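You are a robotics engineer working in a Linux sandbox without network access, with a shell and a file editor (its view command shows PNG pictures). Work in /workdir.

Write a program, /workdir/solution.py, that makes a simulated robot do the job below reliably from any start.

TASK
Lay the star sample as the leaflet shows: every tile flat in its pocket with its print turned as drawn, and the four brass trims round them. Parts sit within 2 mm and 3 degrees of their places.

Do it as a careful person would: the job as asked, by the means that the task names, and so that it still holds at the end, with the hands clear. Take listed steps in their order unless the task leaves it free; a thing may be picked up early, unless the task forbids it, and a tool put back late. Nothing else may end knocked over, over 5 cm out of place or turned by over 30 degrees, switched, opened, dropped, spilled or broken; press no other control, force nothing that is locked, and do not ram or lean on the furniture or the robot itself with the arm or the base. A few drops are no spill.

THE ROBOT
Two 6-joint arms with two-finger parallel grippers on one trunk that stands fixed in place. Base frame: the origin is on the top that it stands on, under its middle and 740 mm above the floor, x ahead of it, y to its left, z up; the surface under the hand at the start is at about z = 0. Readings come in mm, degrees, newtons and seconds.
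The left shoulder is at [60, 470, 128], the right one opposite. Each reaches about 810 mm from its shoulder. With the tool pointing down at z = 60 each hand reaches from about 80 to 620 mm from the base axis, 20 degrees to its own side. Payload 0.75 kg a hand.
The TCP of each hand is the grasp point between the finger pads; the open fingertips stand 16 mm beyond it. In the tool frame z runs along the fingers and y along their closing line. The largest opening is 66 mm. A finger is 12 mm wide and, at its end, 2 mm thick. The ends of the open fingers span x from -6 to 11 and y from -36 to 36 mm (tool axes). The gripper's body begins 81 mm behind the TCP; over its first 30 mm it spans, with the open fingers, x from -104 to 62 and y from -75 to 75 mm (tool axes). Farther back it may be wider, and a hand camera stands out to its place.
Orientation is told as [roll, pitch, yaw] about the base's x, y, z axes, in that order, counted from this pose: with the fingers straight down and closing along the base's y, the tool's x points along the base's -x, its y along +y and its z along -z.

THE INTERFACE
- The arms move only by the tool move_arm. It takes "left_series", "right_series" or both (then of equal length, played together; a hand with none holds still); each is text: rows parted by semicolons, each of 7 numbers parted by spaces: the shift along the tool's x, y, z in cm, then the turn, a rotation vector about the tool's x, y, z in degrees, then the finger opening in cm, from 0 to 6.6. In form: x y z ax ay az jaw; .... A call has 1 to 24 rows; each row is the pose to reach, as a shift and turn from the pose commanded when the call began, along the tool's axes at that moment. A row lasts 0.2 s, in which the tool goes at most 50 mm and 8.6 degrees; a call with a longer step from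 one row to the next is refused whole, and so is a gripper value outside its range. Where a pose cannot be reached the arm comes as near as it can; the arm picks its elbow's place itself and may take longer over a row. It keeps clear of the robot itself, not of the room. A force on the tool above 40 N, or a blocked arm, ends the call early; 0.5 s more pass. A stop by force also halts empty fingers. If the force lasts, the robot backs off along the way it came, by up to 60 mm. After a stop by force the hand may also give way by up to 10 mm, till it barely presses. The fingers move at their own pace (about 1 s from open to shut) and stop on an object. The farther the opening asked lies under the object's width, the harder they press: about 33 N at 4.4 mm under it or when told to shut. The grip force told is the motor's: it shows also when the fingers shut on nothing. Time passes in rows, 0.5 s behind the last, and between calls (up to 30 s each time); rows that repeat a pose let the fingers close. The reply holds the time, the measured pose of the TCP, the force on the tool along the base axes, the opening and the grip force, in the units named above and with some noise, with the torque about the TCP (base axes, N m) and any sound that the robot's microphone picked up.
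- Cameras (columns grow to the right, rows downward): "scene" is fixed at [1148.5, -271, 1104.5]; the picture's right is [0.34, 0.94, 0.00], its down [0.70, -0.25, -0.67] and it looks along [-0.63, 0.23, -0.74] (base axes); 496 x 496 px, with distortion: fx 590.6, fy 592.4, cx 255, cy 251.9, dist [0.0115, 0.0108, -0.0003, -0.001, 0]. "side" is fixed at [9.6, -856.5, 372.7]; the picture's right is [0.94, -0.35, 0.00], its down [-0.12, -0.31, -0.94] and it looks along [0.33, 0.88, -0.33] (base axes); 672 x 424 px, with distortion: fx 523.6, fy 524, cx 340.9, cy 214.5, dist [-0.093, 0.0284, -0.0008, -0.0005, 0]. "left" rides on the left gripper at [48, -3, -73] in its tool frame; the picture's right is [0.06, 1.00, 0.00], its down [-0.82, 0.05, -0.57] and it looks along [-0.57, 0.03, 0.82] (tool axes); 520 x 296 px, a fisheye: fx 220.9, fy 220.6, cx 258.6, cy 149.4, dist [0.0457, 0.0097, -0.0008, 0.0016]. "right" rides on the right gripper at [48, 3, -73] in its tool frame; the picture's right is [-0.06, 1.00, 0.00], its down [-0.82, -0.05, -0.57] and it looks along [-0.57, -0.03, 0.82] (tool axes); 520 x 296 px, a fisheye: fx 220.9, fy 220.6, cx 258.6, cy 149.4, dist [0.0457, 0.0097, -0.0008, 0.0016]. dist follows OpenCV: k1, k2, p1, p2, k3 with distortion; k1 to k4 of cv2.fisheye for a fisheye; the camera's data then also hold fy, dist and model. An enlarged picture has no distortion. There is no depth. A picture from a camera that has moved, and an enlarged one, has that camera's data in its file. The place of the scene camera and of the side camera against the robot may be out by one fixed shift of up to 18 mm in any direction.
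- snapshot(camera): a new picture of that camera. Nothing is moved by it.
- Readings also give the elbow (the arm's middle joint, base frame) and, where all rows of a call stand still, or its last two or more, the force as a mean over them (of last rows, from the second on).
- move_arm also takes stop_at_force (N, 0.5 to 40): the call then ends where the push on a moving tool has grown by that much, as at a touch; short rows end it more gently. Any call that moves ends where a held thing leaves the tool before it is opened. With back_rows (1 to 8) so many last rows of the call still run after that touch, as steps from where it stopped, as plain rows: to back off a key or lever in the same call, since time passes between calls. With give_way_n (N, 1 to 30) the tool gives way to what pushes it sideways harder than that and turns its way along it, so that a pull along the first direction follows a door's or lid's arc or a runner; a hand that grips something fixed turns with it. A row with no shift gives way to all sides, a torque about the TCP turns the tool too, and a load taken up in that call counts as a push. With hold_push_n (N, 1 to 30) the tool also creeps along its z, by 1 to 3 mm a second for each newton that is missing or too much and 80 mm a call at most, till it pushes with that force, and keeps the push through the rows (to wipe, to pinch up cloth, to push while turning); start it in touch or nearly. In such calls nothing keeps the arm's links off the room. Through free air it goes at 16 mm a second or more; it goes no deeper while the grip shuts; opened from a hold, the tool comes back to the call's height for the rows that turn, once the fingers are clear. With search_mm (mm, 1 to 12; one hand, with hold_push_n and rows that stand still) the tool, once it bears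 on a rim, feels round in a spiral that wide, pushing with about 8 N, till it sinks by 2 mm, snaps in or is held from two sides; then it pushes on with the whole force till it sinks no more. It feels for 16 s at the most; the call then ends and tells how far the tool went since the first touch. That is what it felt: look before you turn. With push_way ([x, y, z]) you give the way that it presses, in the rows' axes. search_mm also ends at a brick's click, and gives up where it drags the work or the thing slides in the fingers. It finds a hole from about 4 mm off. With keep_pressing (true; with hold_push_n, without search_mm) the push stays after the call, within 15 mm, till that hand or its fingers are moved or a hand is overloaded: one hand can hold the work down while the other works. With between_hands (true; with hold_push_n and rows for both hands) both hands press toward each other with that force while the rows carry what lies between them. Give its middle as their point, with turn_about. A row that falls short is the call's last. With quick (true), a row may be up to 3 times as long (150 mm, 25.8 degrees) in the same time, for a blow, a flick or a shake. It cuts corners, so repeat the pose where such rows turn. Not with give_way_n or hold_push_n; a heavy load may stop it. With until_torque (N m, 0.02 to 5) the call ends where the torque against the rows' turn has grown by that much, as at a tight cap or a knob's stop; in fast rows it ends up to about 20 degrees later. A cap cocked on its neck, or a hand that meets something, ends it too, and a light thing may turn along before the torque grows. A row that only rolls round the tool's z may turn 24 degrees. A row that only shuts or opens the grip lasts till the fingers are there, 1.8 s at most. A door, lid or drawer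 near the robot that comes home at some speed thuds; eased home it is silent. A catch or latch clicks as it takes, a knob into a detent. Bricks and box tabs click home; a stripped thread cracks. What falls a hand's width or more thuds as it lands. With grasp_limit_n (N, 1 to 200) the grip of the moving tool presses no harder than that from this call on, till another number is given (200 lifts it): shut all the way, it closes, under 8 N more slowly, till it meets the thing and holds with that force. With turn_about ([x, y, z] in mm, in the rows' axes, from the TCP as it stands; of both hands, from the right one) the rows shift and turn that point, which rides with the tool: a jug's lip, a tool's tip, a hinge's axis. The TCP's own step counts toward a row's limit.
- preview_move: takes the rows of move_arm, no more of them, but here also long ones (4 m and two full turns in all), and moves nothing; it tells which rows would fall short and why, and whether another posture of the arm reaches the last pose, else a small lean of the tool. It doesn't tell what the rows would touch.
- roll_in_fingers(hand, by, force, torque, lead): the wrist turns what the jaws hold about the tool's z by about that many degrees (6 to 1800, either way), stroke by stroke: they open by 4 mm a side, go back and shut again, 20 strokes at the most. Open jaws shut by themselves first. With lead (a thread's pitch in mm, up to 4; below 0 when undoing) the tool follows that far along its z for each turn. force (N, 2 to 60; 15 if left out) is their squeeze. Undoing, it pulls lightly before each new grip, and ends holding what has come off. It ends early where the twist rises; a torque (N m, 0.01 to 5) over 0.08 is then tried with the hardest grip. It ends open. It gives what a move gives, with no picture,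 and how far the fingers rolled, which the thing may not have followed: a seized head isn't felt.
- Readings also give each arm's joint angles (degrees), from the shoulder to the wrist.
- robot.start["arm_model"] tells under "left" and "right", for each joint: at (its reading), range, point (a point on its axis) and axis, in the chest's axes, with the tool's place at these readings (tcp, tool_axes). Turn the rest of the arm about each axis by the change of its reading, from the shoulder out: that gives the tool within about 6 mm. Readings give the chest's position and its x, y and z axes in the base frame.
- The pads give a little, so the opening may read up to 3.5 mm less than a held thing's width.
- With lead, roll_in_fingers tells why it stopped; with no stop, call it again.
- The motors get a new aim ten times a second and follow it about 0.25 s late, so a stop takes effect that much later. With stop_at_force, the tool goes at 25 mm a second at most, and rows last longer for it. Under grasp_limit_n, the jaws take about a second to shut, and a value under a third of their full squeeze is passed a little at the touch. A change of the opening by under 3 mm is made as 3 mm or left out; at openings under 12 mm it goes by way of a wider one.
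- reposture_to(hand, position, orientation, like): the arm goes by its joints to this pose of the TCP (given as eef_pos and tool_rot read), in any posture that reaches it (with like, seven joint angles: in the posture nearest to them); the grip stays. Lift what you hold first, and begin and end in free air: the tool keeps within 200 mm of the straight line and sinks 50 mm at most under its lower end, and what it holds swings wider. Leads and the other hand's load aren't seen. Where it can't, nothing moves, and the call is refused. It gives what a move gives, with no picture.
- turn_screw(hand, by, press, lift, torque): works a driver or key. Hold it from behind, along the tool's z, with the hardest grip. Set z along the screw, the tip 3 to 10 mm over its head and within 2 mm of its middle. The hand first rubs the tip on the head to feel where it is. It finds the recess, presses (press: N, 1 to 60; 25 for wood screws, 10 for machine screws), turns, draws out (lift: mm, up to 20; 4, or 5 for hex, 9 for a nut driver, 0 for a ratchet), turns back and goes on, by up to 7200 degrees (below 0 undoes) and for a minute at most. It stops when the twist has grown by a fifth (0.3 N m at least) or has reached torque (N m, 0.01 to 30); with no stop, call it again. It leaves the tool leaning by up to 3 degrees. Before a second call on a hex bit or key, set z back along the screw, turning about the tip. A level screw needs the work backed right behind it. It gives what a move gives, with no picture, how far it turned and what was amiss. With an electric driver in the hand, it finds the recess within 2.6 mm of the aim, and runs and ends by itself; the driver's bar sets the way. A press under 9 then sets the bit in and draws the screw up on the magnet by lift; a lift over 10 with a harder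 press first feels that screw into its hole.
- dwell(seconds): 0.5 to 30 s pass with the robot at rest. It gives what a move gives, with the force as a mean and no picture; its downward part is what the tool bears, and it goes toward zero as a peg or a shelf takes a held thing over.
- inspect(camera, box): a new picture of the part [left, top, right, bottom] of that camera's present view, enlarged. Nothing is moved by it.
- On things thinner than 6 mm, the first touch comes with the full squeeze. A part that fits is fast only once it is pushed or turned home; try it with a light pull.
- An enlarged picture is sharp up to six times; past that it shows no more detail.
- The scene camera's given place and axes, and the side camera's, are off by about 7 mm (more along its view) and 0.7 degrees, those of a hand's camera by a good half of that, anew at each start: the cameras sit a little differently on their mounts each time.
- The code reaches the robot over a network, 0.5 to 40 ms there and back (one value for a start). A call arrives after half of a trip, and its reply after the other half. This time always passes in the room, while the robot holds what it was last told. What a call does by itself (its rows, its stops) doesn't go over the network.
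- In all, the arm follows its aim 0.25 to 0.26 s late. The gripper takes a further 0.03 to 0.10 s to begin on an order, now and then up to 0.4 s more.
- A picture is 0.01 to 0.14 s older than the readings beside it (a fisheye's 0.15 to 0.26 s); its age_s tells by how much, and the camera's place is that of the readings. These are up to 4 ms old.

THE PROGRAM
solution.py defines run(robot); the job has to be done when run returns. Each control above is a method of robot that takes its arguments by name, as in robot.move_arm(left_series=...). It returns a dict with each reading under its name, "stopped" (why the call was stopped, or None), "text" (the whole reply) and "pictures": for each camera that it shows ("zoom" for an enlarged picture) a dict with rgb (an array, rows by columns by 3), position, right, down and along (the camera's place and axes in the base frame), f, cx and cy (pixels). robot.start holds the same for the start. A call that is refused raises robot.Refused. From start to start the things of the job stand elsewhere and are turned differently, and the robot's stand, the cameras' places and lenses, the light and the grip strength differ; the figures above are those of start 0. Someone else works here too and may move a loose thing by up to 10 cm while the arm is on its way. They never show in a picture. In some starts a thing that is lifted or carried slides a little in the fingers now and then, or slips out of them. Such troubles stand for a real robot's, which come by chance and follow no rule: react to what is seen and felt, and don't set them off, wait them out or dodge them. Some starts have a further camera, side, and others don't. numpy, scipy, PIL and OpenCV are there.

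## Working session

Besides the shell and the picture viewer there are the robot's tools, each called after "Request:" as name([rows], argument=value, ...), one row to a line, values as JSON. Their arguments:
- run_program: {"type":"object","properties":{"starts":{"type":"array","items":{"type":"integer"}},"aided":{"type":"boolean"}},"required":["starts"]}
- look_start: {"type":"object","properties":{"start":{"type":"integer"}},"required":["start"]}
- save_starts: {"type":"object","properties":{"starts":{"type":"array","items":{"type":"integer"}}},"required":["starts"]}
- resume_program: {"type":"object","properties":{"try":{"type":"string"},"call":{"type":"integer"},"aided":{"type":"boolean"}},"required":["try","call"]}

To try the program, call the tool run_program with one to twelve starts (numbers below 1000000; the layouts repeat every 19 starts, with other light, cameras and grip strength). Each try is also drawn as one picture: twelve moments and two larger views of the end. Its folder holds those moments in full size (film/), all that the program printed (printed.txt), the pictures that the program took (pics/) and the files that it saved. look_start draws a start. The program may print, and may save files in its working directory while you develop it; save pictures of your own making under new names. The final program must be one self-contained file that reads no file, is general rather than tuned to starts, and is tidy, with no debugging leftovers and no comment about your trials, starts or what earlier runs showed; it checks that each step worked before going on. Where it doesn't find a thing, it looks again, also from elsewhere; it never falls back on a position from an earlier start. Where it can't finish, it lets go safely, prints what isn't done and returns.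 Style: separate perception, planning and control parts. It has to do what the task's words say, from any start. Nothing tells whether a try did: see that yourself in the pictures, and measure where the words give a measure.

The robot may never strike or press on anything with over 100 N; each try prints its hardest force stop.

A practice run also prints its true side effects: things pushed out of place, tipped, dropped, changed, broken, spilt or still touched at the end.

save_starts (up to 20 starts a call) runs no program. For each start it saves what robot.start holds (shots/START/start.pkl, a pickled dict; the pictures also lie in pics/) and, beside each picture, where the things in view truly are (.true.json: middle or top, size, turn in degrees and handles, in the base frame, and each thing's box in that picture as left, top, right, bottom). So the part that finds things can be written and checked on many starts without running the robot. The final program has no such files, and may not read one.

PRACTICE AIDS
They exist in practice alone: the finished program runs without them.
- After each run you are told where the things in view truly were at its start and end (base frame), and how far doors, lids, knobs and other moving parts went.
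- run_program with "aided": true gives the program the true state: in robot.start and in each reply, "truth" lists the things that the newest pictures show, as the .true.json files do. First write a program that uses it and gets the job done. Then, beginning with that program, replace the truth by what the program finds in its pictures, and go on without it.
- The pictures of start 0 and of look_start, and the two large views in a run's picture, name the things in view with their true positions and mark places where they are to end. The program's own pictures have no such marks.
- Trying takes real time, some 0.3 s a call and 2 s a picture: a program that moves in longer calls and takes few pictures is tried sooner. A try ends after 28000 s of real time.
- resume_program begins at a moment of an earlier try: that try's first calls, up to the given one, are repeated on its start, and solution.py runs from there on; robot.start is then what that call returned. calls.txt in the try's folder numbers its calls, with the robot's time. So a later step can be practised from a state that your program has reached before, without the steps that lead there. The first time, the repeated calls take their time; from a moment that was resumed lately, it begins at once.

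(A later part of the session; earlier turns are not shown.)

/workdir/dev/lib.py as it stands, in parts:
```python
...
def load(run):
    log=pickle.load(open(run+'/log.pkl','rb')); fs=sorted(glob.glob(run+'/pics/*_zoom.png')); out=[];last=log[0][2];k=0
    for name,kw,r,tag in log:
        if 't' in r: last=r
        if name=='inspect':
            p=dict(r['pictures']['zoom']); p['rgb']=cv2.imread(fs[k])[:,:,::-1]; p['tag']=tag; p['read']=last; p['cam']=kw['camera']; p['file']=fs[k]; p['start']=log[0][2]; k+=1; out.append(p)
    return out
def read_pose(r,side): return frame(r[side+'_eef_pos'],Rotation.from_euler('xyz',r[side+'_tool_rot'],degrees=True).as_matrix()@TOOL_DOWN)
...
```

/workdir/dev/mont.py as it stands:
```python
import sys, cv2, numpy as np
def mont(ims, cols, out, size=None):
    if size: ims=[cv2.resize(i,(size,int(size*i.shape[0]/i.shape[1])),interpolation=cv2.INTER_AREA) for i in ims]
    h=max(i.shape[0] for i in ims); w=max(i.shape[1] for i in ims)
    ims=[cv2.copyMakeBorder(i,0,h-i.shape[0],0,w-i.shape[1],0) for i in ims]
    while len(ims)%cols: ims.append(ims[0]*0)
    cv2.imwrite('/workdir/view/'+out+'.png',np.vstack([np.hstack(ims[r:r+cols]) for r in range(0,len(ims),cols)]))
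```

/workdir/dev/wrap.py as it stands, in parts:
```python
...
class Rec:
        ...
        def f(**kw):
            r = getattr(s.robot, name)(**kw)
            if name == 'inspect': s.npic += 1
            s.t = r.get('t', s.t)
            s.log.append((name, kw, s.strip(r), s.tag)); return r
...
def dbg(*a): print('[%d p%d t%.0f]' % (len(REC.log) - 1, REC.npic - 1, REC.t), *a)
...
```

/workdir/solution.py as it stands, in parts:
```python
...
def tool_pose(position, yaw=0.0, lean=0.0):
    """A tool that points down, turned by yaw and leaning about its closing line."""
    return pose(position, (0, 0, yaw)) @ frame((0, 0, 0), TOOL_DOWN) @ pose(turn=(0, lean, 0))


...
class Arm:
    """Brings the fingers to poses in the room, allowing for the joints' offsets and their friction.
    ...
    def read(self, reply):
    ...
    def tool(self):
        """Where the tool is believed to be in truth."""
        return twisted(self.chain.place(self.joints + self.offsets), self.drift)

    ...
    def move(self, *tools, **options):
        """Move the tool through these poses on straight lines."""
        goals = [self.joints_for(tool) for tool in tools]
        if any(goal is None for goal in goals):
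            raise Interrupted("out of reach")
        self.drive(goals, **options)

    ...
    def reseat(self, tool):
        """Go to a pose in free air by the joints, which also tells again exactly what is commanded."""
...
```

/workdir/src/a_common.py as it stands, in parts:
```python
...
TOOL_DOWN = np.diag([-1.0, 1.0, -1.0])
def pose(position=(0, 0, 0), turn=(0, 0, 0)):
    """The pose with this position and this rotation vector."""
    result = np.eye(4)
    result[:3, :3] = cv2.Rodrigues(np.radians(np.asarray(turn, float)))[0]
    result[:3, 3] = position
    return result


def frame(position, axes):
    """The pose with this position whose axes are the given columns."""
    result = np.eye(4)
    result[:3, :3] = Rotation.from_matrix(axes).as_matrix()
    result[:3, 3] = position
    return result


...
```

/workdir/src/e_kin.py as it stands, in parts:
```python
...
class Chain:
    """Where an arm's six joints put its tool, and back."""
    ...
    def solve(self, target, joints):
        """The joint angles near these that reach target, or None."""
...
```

Request:
run_program(starts=[9])

```text
start 9: the program ran to its end; ended at 275 s after 186 calls; force stops 0; side effects: none; picture: runs/011_start9/film.png
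truly, at the start (base frame, mm): tile setting grid middle [326.0, 56.0, 10.0], turned -173.0 degrees; point tile middle [235.0, 266.0, 18.0], turned 179.0 degrees; point tile middle [307.0, 265.0, 18.0], turned 0.0 degrees; point tile middle [379.0, 263.0, 18.0], turned 176.0 degrees; corner tile middle [451.0, 262.0, 18.0], turned 1.0 degrees; point tile middle [237.0, 344.0, 18.0], turned -91.0 degrees; centre tile middle [309.0, 343.0, 18.0], turned 91.0 degrees; centre tile middle [381.0, 341.0, 18.0], turned -177.0 degrees; centre tile middle [453.0, 340.0, 18.0], turned 87.0 degrees; point tile middle [232.0, -142.0, 18.0], turned 0.0 degrees; point tile middle [304.0, -142.0, 18.0], turned 89.0 degrees; corner tile middle [376.0, -142.0, 18.0], turned 178.0 degrees; corner tile middle [448.0, -142.0, 18.0], turned 92.0 degrees; centre tile middle [232.0, -220.0, 18.0], turned 177.0 degrees; point tile middle [304.0, -220.0, 18.0], turned 180.0 degrees; corner tile middle [376.0, -220.0, 18.0], turned 87.0 degrees
truly, at the end (base frame, mm): tile setting grid middle [326.0, 56.0, 10.0], turned -173.0 degrees; point tile middle [235.0, 266.0, 18.0], turned 179.0 degrees; point tile middle [307.0, 265.0, 18.0], turned 0.0 degrees; point tile middle [379.0, 263.0, 18.0], turned 176.0 degrees; corner tile middle [451.0, 262.0, 18.0], turned 1.0 degrees; point tile middle [237.0, 344.0, 18.0], turned -91.0 degrees; centre tile middle [309.0, 343.0, 18.0], turned 91.0 degrees; centre tile middle [381.0, 341.0, 18.0], turned -177.0 degrees; centre tile middle [453.0, 340.0, 18.0], turned 87.0 degrees; point tile middle [232.0, -142.0, 18.0], turned 0.0 degrees; point tile middle [304.0, -142.0, 18.0], turned 89.0 degrees; corner tile middle [376.0, -142.0, 18.0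], turned 178.0 degrees; corner tile middle [448.0, -142.0, 18.0], turned 92.0 degrees; centre tile middle [232.0, -220.0, 18.0], turned 177.0 degrees; point tile middle [304.0, -220.0, 18.0], turned 180.0 degrees; corner tile middle [376.0, -220.0, 18.0], turned 87.0 degrees
.01] calls 7 True
[76 p13 t126] arrive [-2.21  0.61 -2.31  0.57  0.31  0.24]
[85 p14 t137]    innov [ 0.35  0.5  -0.43  0.12 -0.23  0.02] share 0.93 miss [ -2.55   0.1  -16.89   0.45   0.54   0.22] calls 8 False
[94 p15 t148]    innov [-0.29  0.25 -0.07 -0.01  0.09  0.01] share 0.95 miss [ 0.91 -0.42 -1.16 -0.16 -0.29 -0.1 ] calls 8 False
[97 p16 t150]    innov [ 0.02 -0.18  0.29 -0.05 -0.01  0.04] share 0.95 miss [-0.55  0.89 -1.18  0.21  0.21 -0.03] calls 2 True
[99 p16 t156] arrive [ 0.48  0.5  -0.03 -0.04 -0.16  0.11]
[108 p17 t168]    innov [ 1.19 -0.21 -0.22  0.71  0.33 -0.03] share 0.93 miss [ -0.71   0.71 -14.82  -0.74  -0.49   0.14] calls 8 True
[111 p18 t170]    innov [-0.37  0.    0.01  0.02  0.04 -0.  ] share 0.96 miss [ 0.46 -0.08  0.16 -0.15  0.   -0.13] calls 2 True
[112 p19 t170]    innov [ 0.23  0.02 -0.02 -0.01  0.01 -0.01] share 0.96 miss [-0.28  0.07  0.31 -0.06  0.18  0.21] calls 0 True
[115 p19 t180] arrive [ 0.14 -1.02 -0.6  -0.06  0.18 -0.28]
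[124 p20 t191]    innov [-0.9   1.52  0.06 -0.94  0.37  0.02] share 0.95 miss [  1.04  -2.53 -15.66   0.88  -0.19  -0.3 ] calls 8 False
[131 p21 t199]    innov [ 0.27 -0.65  0.17 -0.13 -0.13  0.03] share 0.91 miss [0.41 0.11 0.81 0.06 0.03 0.08] calls 6 True
[133 p22 t201]    innov [ 0.34 -0.03 -0.17 -0.08 -0.13 -0.04] share 0.93 miss [-0.35  0.02  0.17  0.05  0.16 -0.  ] calls 1 True
[134 p22 t203] [-0.21 -1.87 -1.25 -0.21 -0.28 -0.17  0.25 -0.5  -0.16  0.13  0.05  0.17]
[137 p22 t212] arrive [-1.01  0.73  2.4   0.42 -0.18 -0.01]
[146 p23 t223]    innov [-0.47  0.56  0.62  0.33  0.18  0.08] share 0.96 miss [ -0.55   0.17 -13.22   0.08  -0.36  -0.08] calls 8 False
[155 p24 t234]    innov [ 0.22 -0.29  0.3  -0.3  -0.   -0.  ] share 0.95 miss [ 0.08  1.32  4.33  0.7  -0.08 -0.01] calls 8 False
[158 p25 t236]    innov [ 0.76  1.3  -0.01  0.33 -0.16  0.02] share 0.94 miss [-0.07 -0.55  0.42 -0.23  0.02 -0.02] calls 2 True
[160 p25 t241] arrive [-0.85 -0.27  1.71  0.12 -0.06 -0.12]
[169 p26 t252]    innov [-0.8  -1.59 -1.66 -0.51  0.15 -0.04] share 0.92 miss [ -0.05   1.32 -11.62   0.63  -0.21  -0.08] calls 8 False
[178 p27 t263]    innov [-0.13 -0.13  0.06 -0.06  0.04  0.04] share 0.89 miss [ 0.83  1.06  1.41  0.3  -0.22 -0.05] calls 8 False
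[183 p28 t268]    innov [ 0.07  0.3   0.04  0.04 -0.05  0.02] share 0.90 miss [-0.43 -0.62  0.07 -0.12  0.15  0.24] calls 4 True
[184 p28 t270] [-0.23 -1.62 -1.32 -0.1  -0.19 -0.21  0.23 -0.63 -0.52  0.2   0.86  0.18]
cpu 2 s, sim 275 s, calls 187, pictures 29
```

```bash
cd /workdir && cat $(ls -d runs/*_start9 | tail -1)/printed.txt | cut -c1-190 | head -48
```

```text
[6 p0 t13] left grid [306.  75.   0.] 8.0 0.8229508196721311
[8 p1 t16] [ 2.26  2.51 -1.31  1.26  0.16 -2.52] 0.9283387622149837
[10 p2 t20] [ 0.08  0.31 -0.58  1.48  1.05  0.62] 0.8044943820224719
[13 p3 t29] [ 2.04  4.12  2.2  -0.7   0.24 -0.09] 0.8664850136239782
[13 p3 t29] mount [ 0.44  0.26 -6.28 -0.05 -0.35 -0.03]
[17 p4 t39] right grid [330.  48.   0.] 4.0 0.7534766118836915
[19 p5 t42] [ 0.42  1.44  2.22  0.28  0.23 -0.3 ] 0.9319286871961102
[21 p6 t46] [-3.86 -3.2  -1.22 -0.45 -0.1   0.14] 0.9160997732426304
[24 p7 t55] [ 5.55  2.13 -1.53 -0.14  0.07 -0.08] 0.9184491978609626
[24 p7 t55] mount [-1.83 -4.12 -1.74  0.06 -0.08 -0.08]
[26 p7 t60] left [ 2.39  0.6  -0.74 -5.32 -2.76  2.3 ] [-0.1  -0.94 -0.73 -0.2   0.03 -0.18  0.19 -0.31 -0.16  0.19 -0.06  0.28]
[26 p7 t60] right [-1.01  0.03 -0.93  1.52  0.1  -3.47] [-0.24 -0.59 -0.78 -0.04 -0.23 -0.47  0.22 -0.41 -0.4   0.1   0.11  0.28]
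[26 p7 t60] grid [333.2   56.48] 6.489380234895295
[26 p7 t60] [ 0.    0.26 -0.57 -0.06 -0.39  0.01]
[26 p7 t60] [-0.47  0.18 -0.3  -0.06 -0.38  0.05]
[26 p7 t60] [-0.39 -0.73 -0.51  0.4   0.29  0.03]
[26 p7 t60] [ 0.86  0.3   1.49 -0.39  0.26 -0.08]
[26 p7 t60] [ 0.65 -0.14 -0.71  0.12 -0.09 -0.1 ]
[26 p7 t60] [-0.52  0.28  1.61  0.47  0.07  0.15]
[26 p7 t60] [-0.25  0.22  0.36 -0.04 -0.02  0.  ]
[26 p7 t60] [ 0.17 -0.4  -0.95 -0.52  0.23 -0.02]
[27 p7 t64] arrive [ 1.47 -1.87  1.15 -0.18 -0.19  0.03]
[36 p8 t76]    innov [-1.22 -0.73 -0.41 -0.3  -0.28  0.06] share 0.92 miss [  2.69  -1.14 -13.44   0.12   0.09  -0.03] calls 8 False
[45 p9 t86]    innov [ 0.79  0.94  0.02  0.18 -0.12 -0.09] share 0.95 miss [-0.3  -1.37  2.15 -0.22  0.06  0.05] calls 8 True
[46 p10 t86]    innov [-0.1   0.03  0.19 -0.1   0.02  0.02] share 0.93 miss [ 0.06  0.01  0.09  0.06 -0.06  0.09] calls 0 True
[48 p10 t91] arrive [-0.48 -2.48  0.29 -0.15 -0.18 -0.  ]
[57 p11 t102]    innov [ 0.58 -0.58 -0.02  0.03  0.03 -0.16] share 0.84 miss [ -1.07  -1.9  -14.69  -0.18  -0.22   0.15] calls 8 False
[66 p12 t112]    innov [-1.4   1.3   0.31  0.29  0.26  0.09] share 0.81 miss [ 1.16 -0.48 -1.34 -0.17 -0.2  -0.13] calls 8 False
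[74 p13 t122]    innov [ 0.7  -1.4  -0.09 -0.36 -0.07  0.  ] share 0.76 miss [-0.91  0.79  0.66  0.19  0.16  0.01] calls 7 True
[76 p13 t126] arrive [-2.21  0.61 -2.31  0.57  0.31  0.24]
[85 p14 t137]    innov [ 0.35  0.5  -0.43  0.12 -0.23  0.02] share 0.93 miss [ -2.55   0.1  -16.89   0.45   0.54   0.22] calls 8 False
[94 p15 t148]    innov [-0.29  0.25 -0.07 -0.01  0.09  0.01] share 0.95 miss [ 0.91 -0.42 -1.16 -0.16 -0.29 -0.1 ] calls 8 False
[97 p16 t150]    innov [ 0.02 -0.18  0.29 -0.05 -0.01  0.04] share 0.95 miss [-0.55  0.89 -1.18  0.21  0.21 -0.03] calls 2 True
[99 p16 t156] arrive [ 0.48  0.5  -0.03 -0.04 -0.16  0.11]
[108 p17 t168]    innov [ 1.19 -0.21 -0.22  0.71  0.33 -0.03] share 0.93 miss [ -0.71   0.71 -14.82  -0.74  -0.49   0.14] calls 8 True
[111 p18 t170]    innov [-0.37  0.    0.01  0.02  0.04 -0.  ] share 0.96 miss [ 0.46 -0.08  0.16 -0.15  0.   -0.13] calls 2 True
[112 p19 t170]    innov [ 0.23  0.02 -0.02 -0.01  0.01 -0.01] share 0.96 miss [-0.28  0.07  0.31 -0.06  0.18  0.21] calls 0 True
[115 p19 t180] arrive [ 0.14 -1.02 -0.6  -0.06  0.18 -0.28]
[124 p20 t191]    innov [-0.9   1.52  0.06 -0.94  0.37  0.02] share 0.95 miss [  1.04  -2.53 -15.66   0.88  -0.19  -0.3 ] calls 8 False
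[131 p21 t199]    innov [ 0.27 -0.65  0.17 -0.13 -0.13  0.03] share 0.91 miss [0.41 0.11 0.81 0.06 0.03 0.08] calls 6 True
[133 p22 t201]    innov [ 0.34 -0.03 -0.17 -0.08 -0.13 -0.04] share 0.93 miss [-0.35  0.02  0.17  0.05  0.16 -0.  ] calls 1 True
[134 p22 t203] [-0.21 -1.87 -1.25 -0.21 -0.28 -0.17  0.25 -0.5  -0.16  0.13  0.05  0.17]
[137 p22 t212] arrive [-1.01  0.73  2.4   0.42 -0.18 -0.01]
[146 p23 t223]    innov [-0.47  0.56  0.62  0.33  0.18  0.08] share 0.96 miss [ -0.55   0.17 -13.22   0.08  -0.36  -0.08] calls 8 False
[155 p24 t234]    innov [ 0.22 -0.29  0.3  -0.3  -0.   -0.  ] share 0.95 miss [ 0.08  1.32  4.33  0.7  -0.08 -0.01] calls 8 False
[158 p25 t236]    innov [ 0.76  1.3  -0.01  0.33 -0.16  0.02] share 0.94 miss [-0.07 -0.55  0.42 -0.23  0.02 -0.02] calls 2 True
[160 p25 t241] arrive [-0.85 -0.27  1.71  0.12 -0.06 -0.12]
[169 p26 t252]    innov [-0.8  -1.59 -1.66 -0.51  0.15 -0.04] share 0.92 miss [ -0.05   1.32 -11.62   0.63  -0.21  -0.08] calls 8 False
```

```bash
cd /workdir/dev && cat >> lib.py <<'E'
def joint_log(run,side):
    """per move call: (index, rows of commanded joints, joints before, joints after)"""
    log=pickle.load(open(run+'/log.pkl','rb')); ch=Chain(log[0][2],side); C=read_pose(log[0][2],side); out=[]
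    def jq(r): return ch.solve(read_pose(r,side),np.array(r[side+'_joint angles'])[Chain.JOINTS])
    q=jq(log[0][2])
    for i,(name,kw,r,tag) in enumerate(log):
        if name=='reposture_to' and kw['hand']==side: C=frame(kw['position'],Rotation.from_euler('xyz',kw['orientation'],degrees=True).as_matrix()@TOOL_DOWN); q=jq(r)
        if name=='move_arm' and side+'_series' in kw:
            rows=np.array([[float(v) for v in x.split()] for x in kw[side+'_series'].split(';')]); P=[C@pose(x[:3]*10,x[3:6]) for x in rows]; C=P[-1]; q1=jq(r)
            out.append((i,np.array([ch.solve(p,q1) for p in P[-4:]]),q,q1,r)); q=q1
    return out
E
cat > j1.py <<'E'
from lib import *
L=joint_log(sys.argv[1],sys.argv[2])
for i,c,q0,q1,r in L:
    if int(sys.argv[3])<=i<=int(sys.argv[4]): print(i,'push',(c[-2]-q0),'moved',q1-q0,'lag',c[-2]-q1,'rest',(c[-1]-q1)[1:3])
E
python j1.py ../runs/011_start9 right 137 183
```

```text
137 push [ 0.36 -0.37 -1.37 -0.07  0.33 -0.45] moved [ 0.01  0.6  -1.19 -0.17  1.06 -0.11] lag [ 0.34 -0.97 -0.18  0.11 -0.72 -0.34] rest [-1.06  0.01]
139 push [ 0.45 -0.62  2.2  -0.34 -3.26  0.56] moved [ 0.17  0.2   2.73 -0.16 -3.09  0.26] lag [ 0.29 -0.82 -0.53 -0.18 -0.17  0.29] rest [-0.87 -0.58]
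140 push [ 0.02 -0.94 -0.62 -0.26  0.42 -0.04] moved [ 0.04  0.04  0.   -0.23  0.3  -0.05] lag [-0.01 -0.97 -0.62 -0.02  0.11  0.01] rest [-0.97 -0.61]
141 push [-0.27 -1.1  -0.69  0.2  -0.11  0.35] moved [-0.02  0.11 -0.54 -0.02 -0.11  0.08] lag [-0.26 -1.21 -0.15  0.21  0.    0.27] rest [-1.14 -0.11]
142 push [ 0.   -1.4  -0.07  0.26  0.22 -0.08] moved [-0.   -0.07  0.14  0.11  0.5  -0.02] lag [ 0.   -1.32 -0.21  0.15 -0.28 -0.06] rest [-1.16 -0.15]
143 push [ 0.   -1.47 -0.08  0.04 -0.72 -0.06] moved [-0.   -0.09  0.41  0.04 -0.73  0.01] lag [ 0.01 -1.39 -0.49 -0.    0.01 -0.07] rest [-1.15 -0.5 ]
144 push [ 0.01 -1.49 -0.51 -0.12  0.25 -0.07] moved [ 0.    0.07 -0.01 -0.03  0.04  0.01] lag [ 0.   -1.56 -0.49 -0.08  0.22 -0.08] rest [-1.27 -0.52]
145 push [ 0.   -1.7  -0.56  0.03  0.36 -0.08] moved [-0.01 -0.07  0.37  0.06 -0.17 -0.01] lag [ 0.01 -1.63 -0.93 -0.03  0.53 -0.07] rest [-1.27 -0.93]
146 push [ 0.01 -1.73 -1.19 -0.15  0.77 -0.07] moved [ 0.01  0.09 -0.18 -0.16  0.25  0.02] lag [-0.   -1.82 -1.01  0.01  0.52 -0.09] rest [-1.41 -0.87]
148 push [-0.28 -2.25 -0.17  0.36 -0.51 -0.45] moved [-0.03 -0.02 -0.09  0.23 -0.24 -0.05] lag [-0.25 -2.23 -0.08  0.13 -0.28 -0.41] rest [-1.74 -0.29]
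149 push [ 0.02 -2.51  0.09 -0.05 -0.34 -0.07] moved [-0.05 -0.12  0.23 -0.04  0.29 -0.05] lag [ 0.06 -2.39 -0.14 -0.01 -0.63 -0.02] rest [-1.76 -0.44]
150 push [ 0.33 -2.6  -0.09  0.16 -0.84  0.33] moved [ 0.05 -0.2   0.41  0.11 -0.8   0.06] lag [ 0.28 -2.41 -0.5   0.05 -0.03  0.26] rest [-1.67 -0.82]
151 push [ 0.01 -2.52 -1.15 -0.11  0.8  -0.08] moved [-0.01 -0.06 -0.11  0.    0.17 -0.02] lag [ 0.02 -2.46 -1.03 -0.11  0.63 -0.06] rest [-1.67 -0.78]
152 push [ 0.02 -2.55 -1.13 -0.16  0.74 -0.06] moved [-0.   -0.36  0.13 -0.21 -0.06  0.01] lag [ 0.02 -2.19 -1.26  0.06  0.8  -0.08] rest [-1.35 -0.96]
153 push [ 0.02 -1.49 -0.72  0.25  0.22 -0.43] moved [ 0.01  0.02  0.35  0.02 -0.15 -0.09] lag [ 0.01 -1.5  -1.08  0.22  0.37 -0.34] rest [-1.5  -1.08]
154 push [ 0.02 -0.52 -1.77  0.26  1.08  0.35] moved [-0.01  0.04 -0.46  0.26  0.3   0.26] lag [ 0.02 -0.57 -1.31 -0.    0.79  0.09] rest [-1.36 -0.94]
155 push [ 0.02 -1.46 -0.78 -0.14 -0.29 -0.57] moved [ 0.01  0.    0.1  -0.07  0.09 -0.19] lag [ 0.01 -1.46 -0.87 -0.07 -0.37 -0.38] rest [-1.46 -0.87]
157 push [ 0.02 -1.46 -0.78 -0.08  0.86  0.2 ] moved [-0.02  0.04 -0.42  0.02  0.93 -0.04] lag [ 0.03 -1.49 -0.35 -0.1  -0.06  0.24] rest [-1.49 -0.35]
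158 push [ 0.31 -0.58 -0.16 -0.16 -0.86  0.29] moved [ 0.01 -0.06  0.4   0.04 -0.75  0.02] lag [ 0.3  -0.52 -0.55 -0.2  -0.11  0.26] rest [-1.35 -0.98]
159 push [ 0.31 -2.62 -6.3  -0.27  5.85  0.27] moved [ 0.16 -0.62 -5.31 -0.2   5.65  0.1 ] lag [ 0.15 -2.   -0.99 -0.07  0.21  0.17] rest [-1.15 -0.61]
160 push [-14.8    0.98   0.22  -0.03  -2.11 -14.85] moved [-14.6    2.03   0.08  -0.04  -1.68 -14.63] lag [-0.21 -1.06  0.13  0.02 -0.43 -0.22] rest [-1.84 -0.19]
162 push [-0.   -2.44  2.62  0.3  -3.43  0.28] moved [-0.   -0.2   3.21  0.   -3.73  0.  ] lag [-0.   -2.24 -0.59  0.3   0.3   0.28] rest [-1.57 -1.05]
163 push [-0.   -2.28 -1.52  0.41  0.89  0.32] moved [ 0.   -0.22  0.23  0.25  0.16  0.18] lag [-0.   -2.07 -1.76  0.16  0.74  0.14] rest [-1.38 -1.4 ]
164 push [-0.   -0.7  -2.09 -0.13  0.97 -0.4 ] moved [ 0.   -0.05 -0.82  0.06  0.43 -0.22] lag [-0.   -0.65 -1.27 -0.19  0.54 -0.18] rest [-1.3  -0.74]
165 push [-0.   -0.56 -0.21 -0.24  0.56  0.31] moved [-0.03  0.01  0.56  0.02 -0.07 -0.02] lag [ 0.02 -0.57 -0.77 -0.26  0.63  0.33] rest [-1.27 -1.25]
166 push [-0.   -1.39 -0.96 -0.24 -0.26  0.36] moved [ 0.01 -0.    0.19  0.01 -0.55  0.12] lag [-0.01 -1.39 -1.15 -0.24  0.29  0.24] rest [-1.39 -1.15]
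167 push [ 0.01 -0.49 -1.93 -0.34  1.23  0.02] moved [-0.01  0.12 -1.03 -0.42  0.98 -0.01] lag [ 0.03 -0.61 -0.91  0.08  0.25  0.04] rest [-1.35 -0.52]
168 push [ 0.25 -0.59 -0.13  0.47 -0.19  0.28] moved [0.03 0.01 0.13 0.27 0.17 0.02] lag [ 0.22 -0.6  -0.25  0.2  -0.36  0.26] rest [-1.35 -0.53]
169 push [-0.01 -0.59 -0.1   0.21 -0.61  0.02] moved [-0.01  0.04  0.57  0.02 -0.47  0.01] lag [-0.   -0.63 -0.67  0.19 -0.13  0.01] rest [-1.39 -1.02]
171 push [-0.01 -2.18 -1.3   0.06 -0.26  0.3 ] moved [-0.03 -0.06 -0.17  0.04 -0.36  0.07] lag [ 0.02 -2.12 -1.14  0.03  0.1   0.23] rest [-1.37 -0.84]
172 push [-0.01 -1.38 -0.83  0.22  0.62 -0.3 ] moved [ 0.   -0.06  0.32 -0.01  0.09 -0.2 ] lag [-0.01 -1.32 -1.16  0.23  0.53 -0.1 ] rest [-1.32 -1.16]
173 push [ 0.24 -0.56 -1.46 -0.1   0.6   0.41] moved [ 0.    0.07 -0.17  0.    0.1   0.  ] lag [ 0.24 -0.63 -1.29 -0.1   0.5   0.4 ] rest [-1.38 -1.  ]
174 push [ 0.02 -1.38 -1.37 -0.11  0.51  0.49] moved [ 0.01 -0.04 -0.89  0.01  0.57  0.19] lag [ 0.   -1.34 -0.49 -0.11 -0.06  0.3 ] rest [-1.34 -0.15]
175 push [ 0.   -0.6   0.19 -0.13 -0.56 -0.2 ] moved [-0.01  0.03  0.48 -0.   -0.15 -0.01] lag [ 0.02 -0.63 -0.29 -0.12 -0.41 -0.19] rest [-1.38 -0.45]
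176 push [ 0.02 -1.38 -0.17 -0.14 -0.61 -0.21] moved [ 0.03 -0.    0.44 -0.06 -0.36  0.05] lag [-0.02 -1.37 -0.61 -0.08 -0.25 -0.25] rest [-1.37 -0.83]
177 push [-0.02 -1.37 -1.05  0.24 -0.26 -0.29] moved [-0.02 -0.04 -0.57  0.03  0.03 -0.23] lag [ 0.01 -1.33 -0.48  0.2  -0.29 -0.06] rest [-1.33 -0.31]
178 push [ 0.01 -0.58 -0.14  0.05 -0.32  0.47] moved [ 0.01  0.05  0.38 -0.03 -0.2   0.42] lag [-0.   -0.63 -0.52  0.08 -0.12  0.05] rest [-1.38 -0.6 ]
180 push [-0.   -1.38 -0.59  0.05  0.41 -0.38] moved [-0.03  0.05  0.06  0.05  0.16 -0.24] lag [ 0.03 -1.43 -0.65 -0.    0.25 -0.14] rest [-1.43 -0.65]
181 push [ 0.01 -2.19 -0.7   0.04  0.25 -0.16] moved [ 0.01 -0.08  0.11 -0.03 -0.17  0.01] lag [ 0.01 -2.12 -0.81  0.07  0.42 -0.17] rest [-1.37 -0.73]
182 push [ 0.01 -1.37 -0.88  0.07  0.52 -0.18] moved [ 0.    0.09 -0.09  0.    0.    0.  ] lag [ 0.01 -1.46 -0.79  0.07  0.51 -0.19] rest [-1.46 -0.68]
183 push [ 0.01 -2.2  -0.81  0.07  0.61 -0.2 ] moved [ 0.   -0.12  0.06  0.    0.06  0.  ] lag [ 0.   -2.08 -0.88  0.07  0.55 -0.21] rest [-1.33 -0.76]
```

```bash
cd /workdir/dev && cat > x3.py <<'E'
def experiment(robot):
    arm = Arm(robot, 'right'); left = Arm(robot, 'left'); left.reseat(tool_pose((260, 300, 240)))
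    arm.reseat(tool_pose((*arm.tool[:2, 3], 240))); arm.move(tool_pose((340, 0, 90)))
    def call(rows, **k):
        r = robot.move_arm(right_series='; '.join(' '.join('%.4f' % v for v in (*x, 6.6)) for x in rows), **k); arm.read(r); return arm.joints.copy()
    def series(name, f, n=8, **k):
        q = [arm.joints.copy()] + [call(f(i), **k) for i in range(n)]; d = np.diff(q, axis=0)
        dbg(name, 'rms', np.sqrt((d ** 2).mean(0)), 'J3', d[:, 2], 'J5', d[:, 4])
    Z = [0] * 6
    def S(x=0, y=0, z=0, a=0, b=0, c=0): return [x, y, z, a, b, c]
    for rep in range(2):
        series('zero', lambda i: [Z])
        series('0.01mm', lambda i: [S(z=.001 * (-1) ** i)])
        series('0.2mm', lambda i: [S(z=.02 * (-1) ** i)])
        series('0.6mm', lambda i: [S(z=.06 * (-1) ** i)])
        series('1.5mm', lambda i: [S(z=.15 * (-1) ** i)])
        series('outback1.5', lambda i: [S(z=.15), Z, Z])
        series('rot.02', lambda i: [S(c=.02 * (-1) ** i)])
        series('rot1', lambda i: [S(c=1 * (-1) ** i)])
        series('long0.2', lambda i: [S(z=.02 * (-1) ** i)] * 6)
        series('stopf0.2', lambda i: [S(z=.02 * (-1) ** i)], stop_at_force=30)
E
cat ../src/[a-z]_*.py x3.py wrap.py > ../solution.py
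```

```text
(no output)
```

Request:
run_program(starts=[9])

```text
start 9: the program ran to its end; ended at 142 s after 163 calls; force stops 0; side effects: none; picture: runs/012_start9/film.png
truly, at the start (base frame, mm): tile setting grid middle [326.0, 56.0, 10.0], turned -173.0 degrees; point tile middle [235.0, 266.0, 18.0], turned 179.0 degrees; point tile middle [307.0, 265.0, 18.0], turned 0.0 degrees; point tile middle [379.0, 263.0, 18.0], turned 176.0 degrees; corner tile middle [451.0, 262.0, 18.0], turned 1.0 degrees; point tile middle [237.0, 344.0, 18.0], turned -91.0 degrees; centre tile middle [309.0, 343.0, 18.0], turned 91.0 degrees; centre tile middle [381.0, 341.0, 18.0], turned -177.0 degrees; centre tile middle [453.0, 340.0, 18.0], turned 87.0 degrees; point tile middle [232.0, -142.0, 18.0], turned 0.0 degrees; point tile middle [304.0, -142.0, 18.0], turned 89.0 degrees; corner tile middle [376.0, -142.0, 18.0], turned 178.0 degrees; corner tile middle [448.0, -142.0, 18.0], turned 92.0 degrees; centre tile middle [232.0, -220.0, 18.0], turned 177.0 degrees; point tile middle [304.0, -220.0, 18.0], turned 180.0 degrees; corner tile middle [376.0, -220.0, 18.0], turned 87.0 degrees
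truly, at the end (base frame, mm): tile setting grid middle [326.0, 56.0, 10.0], turned -173.0 degrees; point tile middle [235.0, 266.0, 18.0], turned 179.0 degrees; point tile middle [307.0, 265.0, 18.0], turned 0.0 degrees; point tile middle [379.0, 263.0, 18.0], turned 176.0 degrees; corner tile middle [451.0, 262.0, 18.0], turned 1.0 degrees; point tile middle [237.0, 344.0, 18.0], turned -91.0 degrees; centre tile middle [309.0, 343.0, 18.0], turned 91.0 degrees; centre tile middle [381.0, 341.0, 18.0], turned -177.0 degrees; centre tile middle [453.0, 340.0, 18.0], turned 87.0 degrees; point tile middle [232.0, -142.0, 18.0], turned 0.0 degrees; point tile middle [304.0, -142.0, 18.0], turned 89.0 degrees; corner tile middle [376.0, -142.0, 18.0], turned 178.0 degrees; corner tile middle [448.0, -142.0, 18.0], turned 92.0 degrees; centre tile middle [232.0, -220.0, 18.0], turned 177.0 degrees; point tile middle [304.0, -220.0, 18.0], turned 180.0 degrees; corner tile middle [376.0, -220.0, 18.0], turned 87.0 degrees
3 -0.02]
[51 p-1 t43] outback1.5 rms [0.02 0.05 0.1  0.03 0.08 0.02] J3 [ 0.12 -0.16  0.13  0.03  0.   -0.05  0.    0.13] J5 [ 0.02  0.16 -0.15 -0.01  0.    0.02  0.   -0.09]
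[59 p-1 t48] rot.02 rms [0.02 0.04 0.07 0.03 0.13 0.02] J3 [ 0.    0.   -0.05  0.03  0.   -0.17 -0.07  0.05] J5 [-0.    0.    0.02 -0.01  0.    0.3   0.19 -0.07]
[67 p-1 t54] rot1 rms [0.03 0.04 0.3  0.15 0.43 0.33] J3 [ 0.01 -0.23  0.24  0.19  0.07 -0.02 -0.12  0.74] J5 [-0.21  0.43 -0.7  -0.1   0.    0.05  0.3  -0.81]
[75 p-1 t68] long0.2 rms [0.01 0.03 0.12 0.03 0.1  0.04] J3 [ 0.21 -0.04  0.07  0.03 -0.08 -0.03 -0.21 -0.13] J5 [ 0.03  0.13 -0.11 -0.    0.04  0.03  0.2   0.08]
[83 p-1 t74] stopf0.2 rms [0.02 0.04 0.07 0.06 0.07 0.03] J3 [ 0.1  -0.01 -0.05 -0.04  0.16 -0.03  0.    0.  ] J5 [-0.12  0.02 -0.03  0.08 -0.11  0.01  0.    0.  ]
[91 p-1 t80] zero rms [0.01 0.03 0.05 0.02 0.05 0.01] J3 [ 0.14  0.   -0.03 -0.01  0.    0.    0.   -0.01] J5 [-0.14  0.    0.01  0.02  0.    0.    0.    0.02]
[99 p-1 t85] 0.01mm rms [0.02 0.03 0.15 0.04 0.17 0.02] J3 [-0.03  0.    0.   -0.01 -0.14 -0.4   0.03 -0.05] J5 [ 0.01  0.    0.    0.02  0.27  0.4  -0.06  0.02]
[107 p-1 t91] 0.2mm rms [0.01 0.03 0.06 0.03 0.06 0.01] J3 [-0.04 -0.05  0.1  -0.04 -0.05 -0.06  0.   -0.06] J5 [ 0.03  0.02 -0.12  0.1   0.02  0.04  0.    0.04]
[115 p-1 t97] 0.6mm rms [0.02 0.05 0.11 0.04 0.09 0.02] J3 [ 0.13 -0.09 -0.05  0.02 -0.24  0.11 -0.08  0.01] J5 [-0.14  0.12  0.02  0.02  0.08 -0.14 -0.05 -0.02]
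[123 p-1 t102] 1.5mm rms [0.01 0.02 0.04 0.06 0.18 0.02] J3 [-0.02 -0.02  0.01 -0.   -0.02  0.09  0.02 -0.06] J5 [-0.05  0.06 -0.02  0.16 -0.3  -0.05 -0.04  0.37]
[131 p-1 t111] outback1.5 rms [0.02 0.04 0.11 0.04 0.1  0.02] J3 [-0.02  0.09 -0.05 -0.09  0.14  0.19  0.13  0.1 ] J5 [ 0.02 -0.09  0.02  0.05 -0.22 -0.07  0.05 -0.12]
[139 p-1 t117] rot.02 rms [0.01 0.04 0.09 0.03 0.09 0.01] J3 [-0.03 -0.01 -0.09 -0.01 -0.09  0.    0.1  -0.18] J5 [ 0.01  0.02  0.12  0.02  0.05  0.   -0.12  0.18]
[147 p-1 t123] rot1 rms [0.01 0.06 0.23 0.14 0.32 0.23] J3 [ 0.1  -0.02 -0.18 -0.08  0.39 -0.11  0.1  -0.44] J5 [-0.24 -0.02  0.39 -0.38 -0.27  0.46 -0.22  0.36]
[155 p-1 t137] long0.2 rms [0.01 0.04 0.07 0.05 0.1  0.04] J3 [ 0.    0.09  0.01  0.03  0.01 -0.16 -0.    0.09] J5 [-0.21 -0.05 -0.02 -0.01 -0.02  0.16  0.   -0.05]
[163 p-1 t142] stopf0.2 rms [0.02 0.04 0.18 0.02 0.16 0.02] J3 [ 0.46  0.05  0.    0.   -0.04 -0.16 -0.01 -0.06] J5 [-0.39 -0.02  0.    0.    0.1   0.22  0.02  0.04]
cpu 0 s, sim 142 s, calls 164, pictures 0
```

```bash
cd /workdir && cat $(ls -d runs/*_start9 | tail -1)/printed.txt | cut -c1-200 | head -10
```

```text
[11 p-1 t11] zero rms [0.01 0.03 0.05 0.02 0.05 0.01] J3 [ 0.11 -0.05 -0.05  0.   -0.05 -0.05 -0.05 -0.  ] J5 [-0.14  0.02  0.02  0.    0.02  0.01  0.02  0.  ]
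[19 p-1 t17] 0.01mm rms [0.01 0.02 0.03 0.03 0.04 0.02] J3 [-0.05  0.06  0.   -0.02 -0.05  0.    0.03  0.  ] J5 [ 0.02 -0.09  0.    0.01  0.02  0.   -0.03  0.  ]
[27 p-1 t22] 0.2mm rms [0.01 0.05 0.07 0.02 0.09 0.01] J3 [-0.05  0.   -0.03  0.07 -0.06  0.01  0.15 -0.07] J5 [ 0.02  0.    0.   -0.03  0.04 -0.1  -0.22 -0.03]
[35 p-1 t28] 0.6mm rms [0.01 0.02 0.03 0.03 0.08 0.04] J3 [-0.05 -0.03  0.    0.01  0.04 -0.03 -0.01 -0.05] J5 [ 0.15  0.11  0.   -0.02 -0.1   0.    0.09  0.02]
[43 p-1 t34] 1.5mm rms [0.01 0.04 0.04 0.02 0.11 0.01] J3 [ 0.05 -0.03  0.06  0.01  0.05  0.02  0.04  0.05] J5 [-0.02  0.   -0.25 -0.02 -0.12  0.12 -0.03 -0.02]
[51 p-1 t43] outback1.5 rms [0.02 0.05 0.1  0.03 0.08 0.02] J3 [ 0.12 -0.16  0.13  0.03  0.   -0.05  0.    0.13] J5 [ 0.02  0.16 -0.15 -0.01  0.    0.02  0.   -0.09]
[59 p-1 t48] rot.02 rms [0.02 0.04 0.07 0.03 0.13 0.02] J3 [ 0.    0.   -0.05  0.03  0.   -0.17 -0.07  0.05] J5 [-0.    0.    0.02 -0.01  0.    0.3   0.19 -0.07]
[67 p-1 t54] rot1 rms [0.03 0.04 0.3  0.15 0.43 0.33] J3 [ 0.01 -0.23  0.24  0.19  0.07 -0.02 -0.12  0.74] J5 [-0.21  0.43 -0.7  -0.1   0.    0.05  0.3  -0.81]
[75 p-1 t68] long0.2 rms [0.01 0.03 0.12 0.03 0.1  0.04] J3 [ 0.21 -0.04  0.07  0.03 -0.08 -0.03 -0.21 -0.13] J5 [ 0.03  0.13 -0.11 -0.    0.04  0.03  0.2   0.08]
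[83 p-1 t74] stopf0.2 rms [0.02 0.04 0.07 0.06 0.07 0.03] J3 [ 0.1  -0.01 -0.05 -0.04  0.16 -0.03  0.    0.  ] J5 [-0.12  0.02 -0.03  0.08 -0.11  0.01  0.    0.  ]
```

```bash
cd /workdir/dev && python - <<'E'
s=open('x3.py').read()
s=s[:s.index("    for rep in range(2):")].replace("n=8","n=16").replace(", 'J3', d[:, 2], 'J5', d[:, 4])",", 'J5-J3', (d[:, 4] - d[:, 2]).round(1))")
s+='''    for a in (0.05, 0.12, 0.25, 0.45, 0.7, 1.2, 4): series('rot%g' % a, lambda i: [S(c=a * (-1) ** i)])
    series('outback1.2', lambda i: [S(c=1.2), Z, Z])
    series('hold1.2', lambda i: [S(c=1.2 * (-1) ** i)] * 3)
    series('ramp1.2', lambda i: [S(c=.12 * k * (-1) ** i) for k in range(1, 11)])
    series('zero', lambda i: [Z])
    series('0.01mm', lambda i: [S(z=.001 * (-1) ** i)])
    series('y1mm', lambda i: [S(x=.1 * (-1) ** i)])
    series('y3mm', lambda i: [S(x=.3 * (-1) ** i)])
    series('y6mm', lambda i: [S(x=.6 * (-1) ** i)])
'''
open('x3.py','w').write(s)
E
cat ../src/[a-z]_*.py x3.py wrap.py > ../solution.py
```

```text
(no output)
```

Request:
run_program(starts=[9])

```text
start 9: the program ran to its end; ended at 219 s after 243 calls; force stops 0; side effects: none; picture: runs/013_start9/film.png
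truly, at the start (base frame, mm): tile setting grid middle [326.0, 56.0, 10.0], turned -173.0 degrees; point tile middle [235.0, 266.0, 18.0], turned 179.0 degrees; point tile middle [307.0, 265.0, 18.0], turned 0.0 degrees; point tile middle [379.0, 263.0, 18.0], turned 176.0 degrees; corner tile middle [451.0, 262.0, 18.0], turned 1.0 degrees; point tile middle [237.0, 344.0, 18.0], turned -91.0 degrees; centre tile middle [309.0, 343.0, 18.0], turned 91.0 degrees; centre tile middle [381.0, 341.0, 18.0], turned -177.0 degrees; centre tile middle [453.0, 340.0, 18.0], turned 87.0 degrees; point tile middle [232.0, -142.0, 18.0], turned 0.0 degrees; point tile middle [304.0, -142.0, 18.0], turned 89.0 degrees; corner tile middle [376.0, -142.0, 18.0], turned 178.0 degrees; corner tile middle [448.0, -142.0, 18.0], turned 92.0 degrees; centre tile middle [232.0, -220.0, 18.0], turned 177.0 degrees; point tile middle [304.0, -220.0, 18.0], turned 180.0 degrees; corner tile middle [376.0, -220.0, 18.0], turned 87.0 degrees
truly, at the end (base frame, mm): tile setting grid middle [326.0, 56.0, 10.0], turned -173.0 degrees; point tile middle [235.0, 266.0, 18.0], turned 179.0 degrees; point tile middle [307.0, 265.0, 18.0], turned 0.0 degrees; point tile middle [379.0, 263.0, 18.0], turned 176.0 degrees; corner tile middle [451.0, 262.0, 18.0], turned 1.0 degrees; point tile middle [237.0, 344.0, 18.0], turned -91.0 degrees; centre tile middle [309.0, 343.0, 18.0], turned 91.0 degrees; centre tile middle [381.0, 341.0, 18.0], turned -177.0 degrees; centre tile middle [453.0, 340.0, 18.0], turned 87.0 degrees; point tile middle [232.0, -142.0, 18.0], turned 0.0 degrees; point tile middle [304.0, -142.0, 18.0], turned 89.0 degrees; corner tile middle [376.0, -142.0, 18.0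], turned 178.0 degrees; corner tile middle [448.0, -142.0, 18.0], turned 92.0 degrees; centre tile middle [232.0, -220.0, 18.0], turned 177.0 degrees; point tile middle [304.0, -220.0, 18.0], turned 180.0 degrees; corner tile middle [376.0, -220.0, 18.0], turned 87.0 degrees
[19 p-1 t17] rot0.05 rms [0.02 0.04 0.06 0.04 0.1  0.02] J5-J3 [ 0.1 -0.2 -0.1 -0.   0.4  0.1 -0.3  0.   0.1 -0.  -0.   0.   0.1 -0.  -0.1 -0. ]
[35 p-1 t28] rot0.12 rms [0.02 0.05 0.1  0.02 0.14 0.06] J5-J3 [-0.1 -0.2  0.   0.5  0.1  0.  -0.5  0.1  0.1  0.   0.1 -0.   0.1 -0.2  0.   0.4]
[51 p-1 t40] rot0.25 rms [0.01 0.03 0.04 0.03 0.08 0.01] J5-J3 [-0.2  0.1  0.1  0.  -0.3 -0.1 -0.  -0.1  0.2  0.1  0.   0.1  0.   0.  -0.  -0. ]
[67 p-1 t51] rot0.45 rms [0.   0.01 0.06 0.   0.06 0.  ] J5-J3 [ 0.1  0.   0.   0.   0.   0.   0.   0.   0.   0.  -0.   0.   0.  -0.3 -0.1 -0.4]
[83 p-1 t63] rot0.7 rms [0.02 0.04 0.18 0.13 0.24 0.1 ] J5-J3 [-0.1  0.1 -0.1  0.1 -1.1  0.4  0.3 -0.1 -0.1  0.1  0.2 -0.2 -0.1 -0.5  0.5 -0.5]
[99 p-1 t75] rot1.2 rms [0.02 0.06 0.12 0.09 0.2  0.46] J5-J3 [ 0.1 -0.4  0.2  0.3  0.1  0.  -0.1  0.3 -0.  -0.6  0.6  0.3 -0.3  0.1 -0.1  0. ]
[115 p-1 t86] rot4 rms [0.03 0.05 0.13 0.08 0.23 3.19] J5-J3 [-0.  -0.8  0.2  0.9 -0.2  0.  -0.1 -0.4  0.3  0.  -0.1  0.1  0.2 -0.1 -0.1  0.1]
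[131 p-1 t104] outback1.2 rms [0.02 0.06 0.22 0.13 0.25 0.15] J5-J3 [ 0.   0.2 -0.2  0.2 -0.  -0.4 -0.4  0.9  0.1 -0.5  1.  -0.1 -0.7  0.1 -0.4  0.5]
[147 p-1 t122] hold1.2 rms [0.02 0.06 0.15 0.11 0.21 0.38] J5-J3 [-0.3 -0.1  0.7 -0.8  0.2 -0.   0.3 -0.1  0.2 -0.3  0.   0.5  0.1 -0.  -0.1  0. ]
[163 p-1 t162] ramp1.2 rms [0.01 0.07 0.18 0.09 0.3  0.3 ] J5-J3 [-0.4 -0.1 -0.3  0.2  0.2 -0.9  0.5 -0.1  0.3 -0.1  0.2 -0.6  0.8 -0.2 -0.6  0.3]
[179 p-1 t174] zero rms [0.01 0.03 0.06 0.03 0.05 0.03] J5-J3 [ 0.   0.1 -0.1  0.   0.1 -0.3  0.1  0.1  0.1  0.   0.   0.1  0.   0.   0.1 -0.2]
[195 p-1 t185] 0.01mm rms [0.01 0.03 0.05 0.01 0.04 0.01] J5-J3 [-0.3  0.1  0.  -0.   0.  -0.   0.   0.   0.   0.   0.   0.1  0.   0.   0.   0.1]
[211 p-1 t196] y1mm rms [0.01 0.04 0.08 0.02 0.11 0.03] J5-J3 [-0.2 -0.1 -0.1 -0.1 -0.1  0.   0.1 -0.2  0.1  0.6 -0.   0.1 -0.   0.1  0.   0. ]
[227 p-1 t208] y3mm rms [0.02 0.05 0.34 0.04 0.27 0.03] J5-J3 [-0.8  0.3 -0.5  0.6  0.1  0.  -1.5  0.2 -0.   0.7 -0.8  0.1 -0.   0.8 -0.1  0.2]
[243 p-1 t219] y6mm rms [0.07 0.08 0.93 0.04 0.67 0.07] J5-J3 [-2.5  2.  -0.9  1.2 -1.1  1.2 -1.   1.2 -2.1  2.  -0.9  1.3 -1.4  1.9 -2.   1.5]
cpu 1 s, sim 219 s, calls 244, pictures 0
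```

```bash
cd /workdir && cat $(ls -d runs/*_start9 | tail -1)/printed.txt | cut -c1-200 | head -4
```

```text
[19 p-1 t17] rot0.05 rms [0.02 0.04 0.06 0.04 0.1  0.02] J5-J3 [ 0.1 -0.2 -0.1 -0.   0.4  0.1 -0.3  0.   0.1 -0.  -0.   0.   0.1 -0.  -0.1 -0. ]
[35 p-1 t28] rot0.12 rms [0.02 0.05 0.1  0.02 0.14 0.06] J5-J3 [-0.1 -0.2  0.   0.5  0.1  0.  -0.5  0.1  0.1  0.   0.1 -0.   0.1 -0.2  0.   0.4]
[51 p-1 t40] rot0.25 rms [0.01 0.03 0.04 0.03 0.08 0.01] J5-J3 [-0.2  0.1  0.1  0.  -0.3 -0.1 -0.  -0.1  0.2  0.1  0.   0.1  0.   0.  -0.  -0. ]
[67 p-1 t51] rot0.45 rms [0.   0.01 0.06 0.   0.06 0.  ] J5-J3 [ 0.1  0.   0.   0.   0.   0.   0.   0.   0.   0.  -0.   0.   0.  -0.3 -0.1 -0.4]
```

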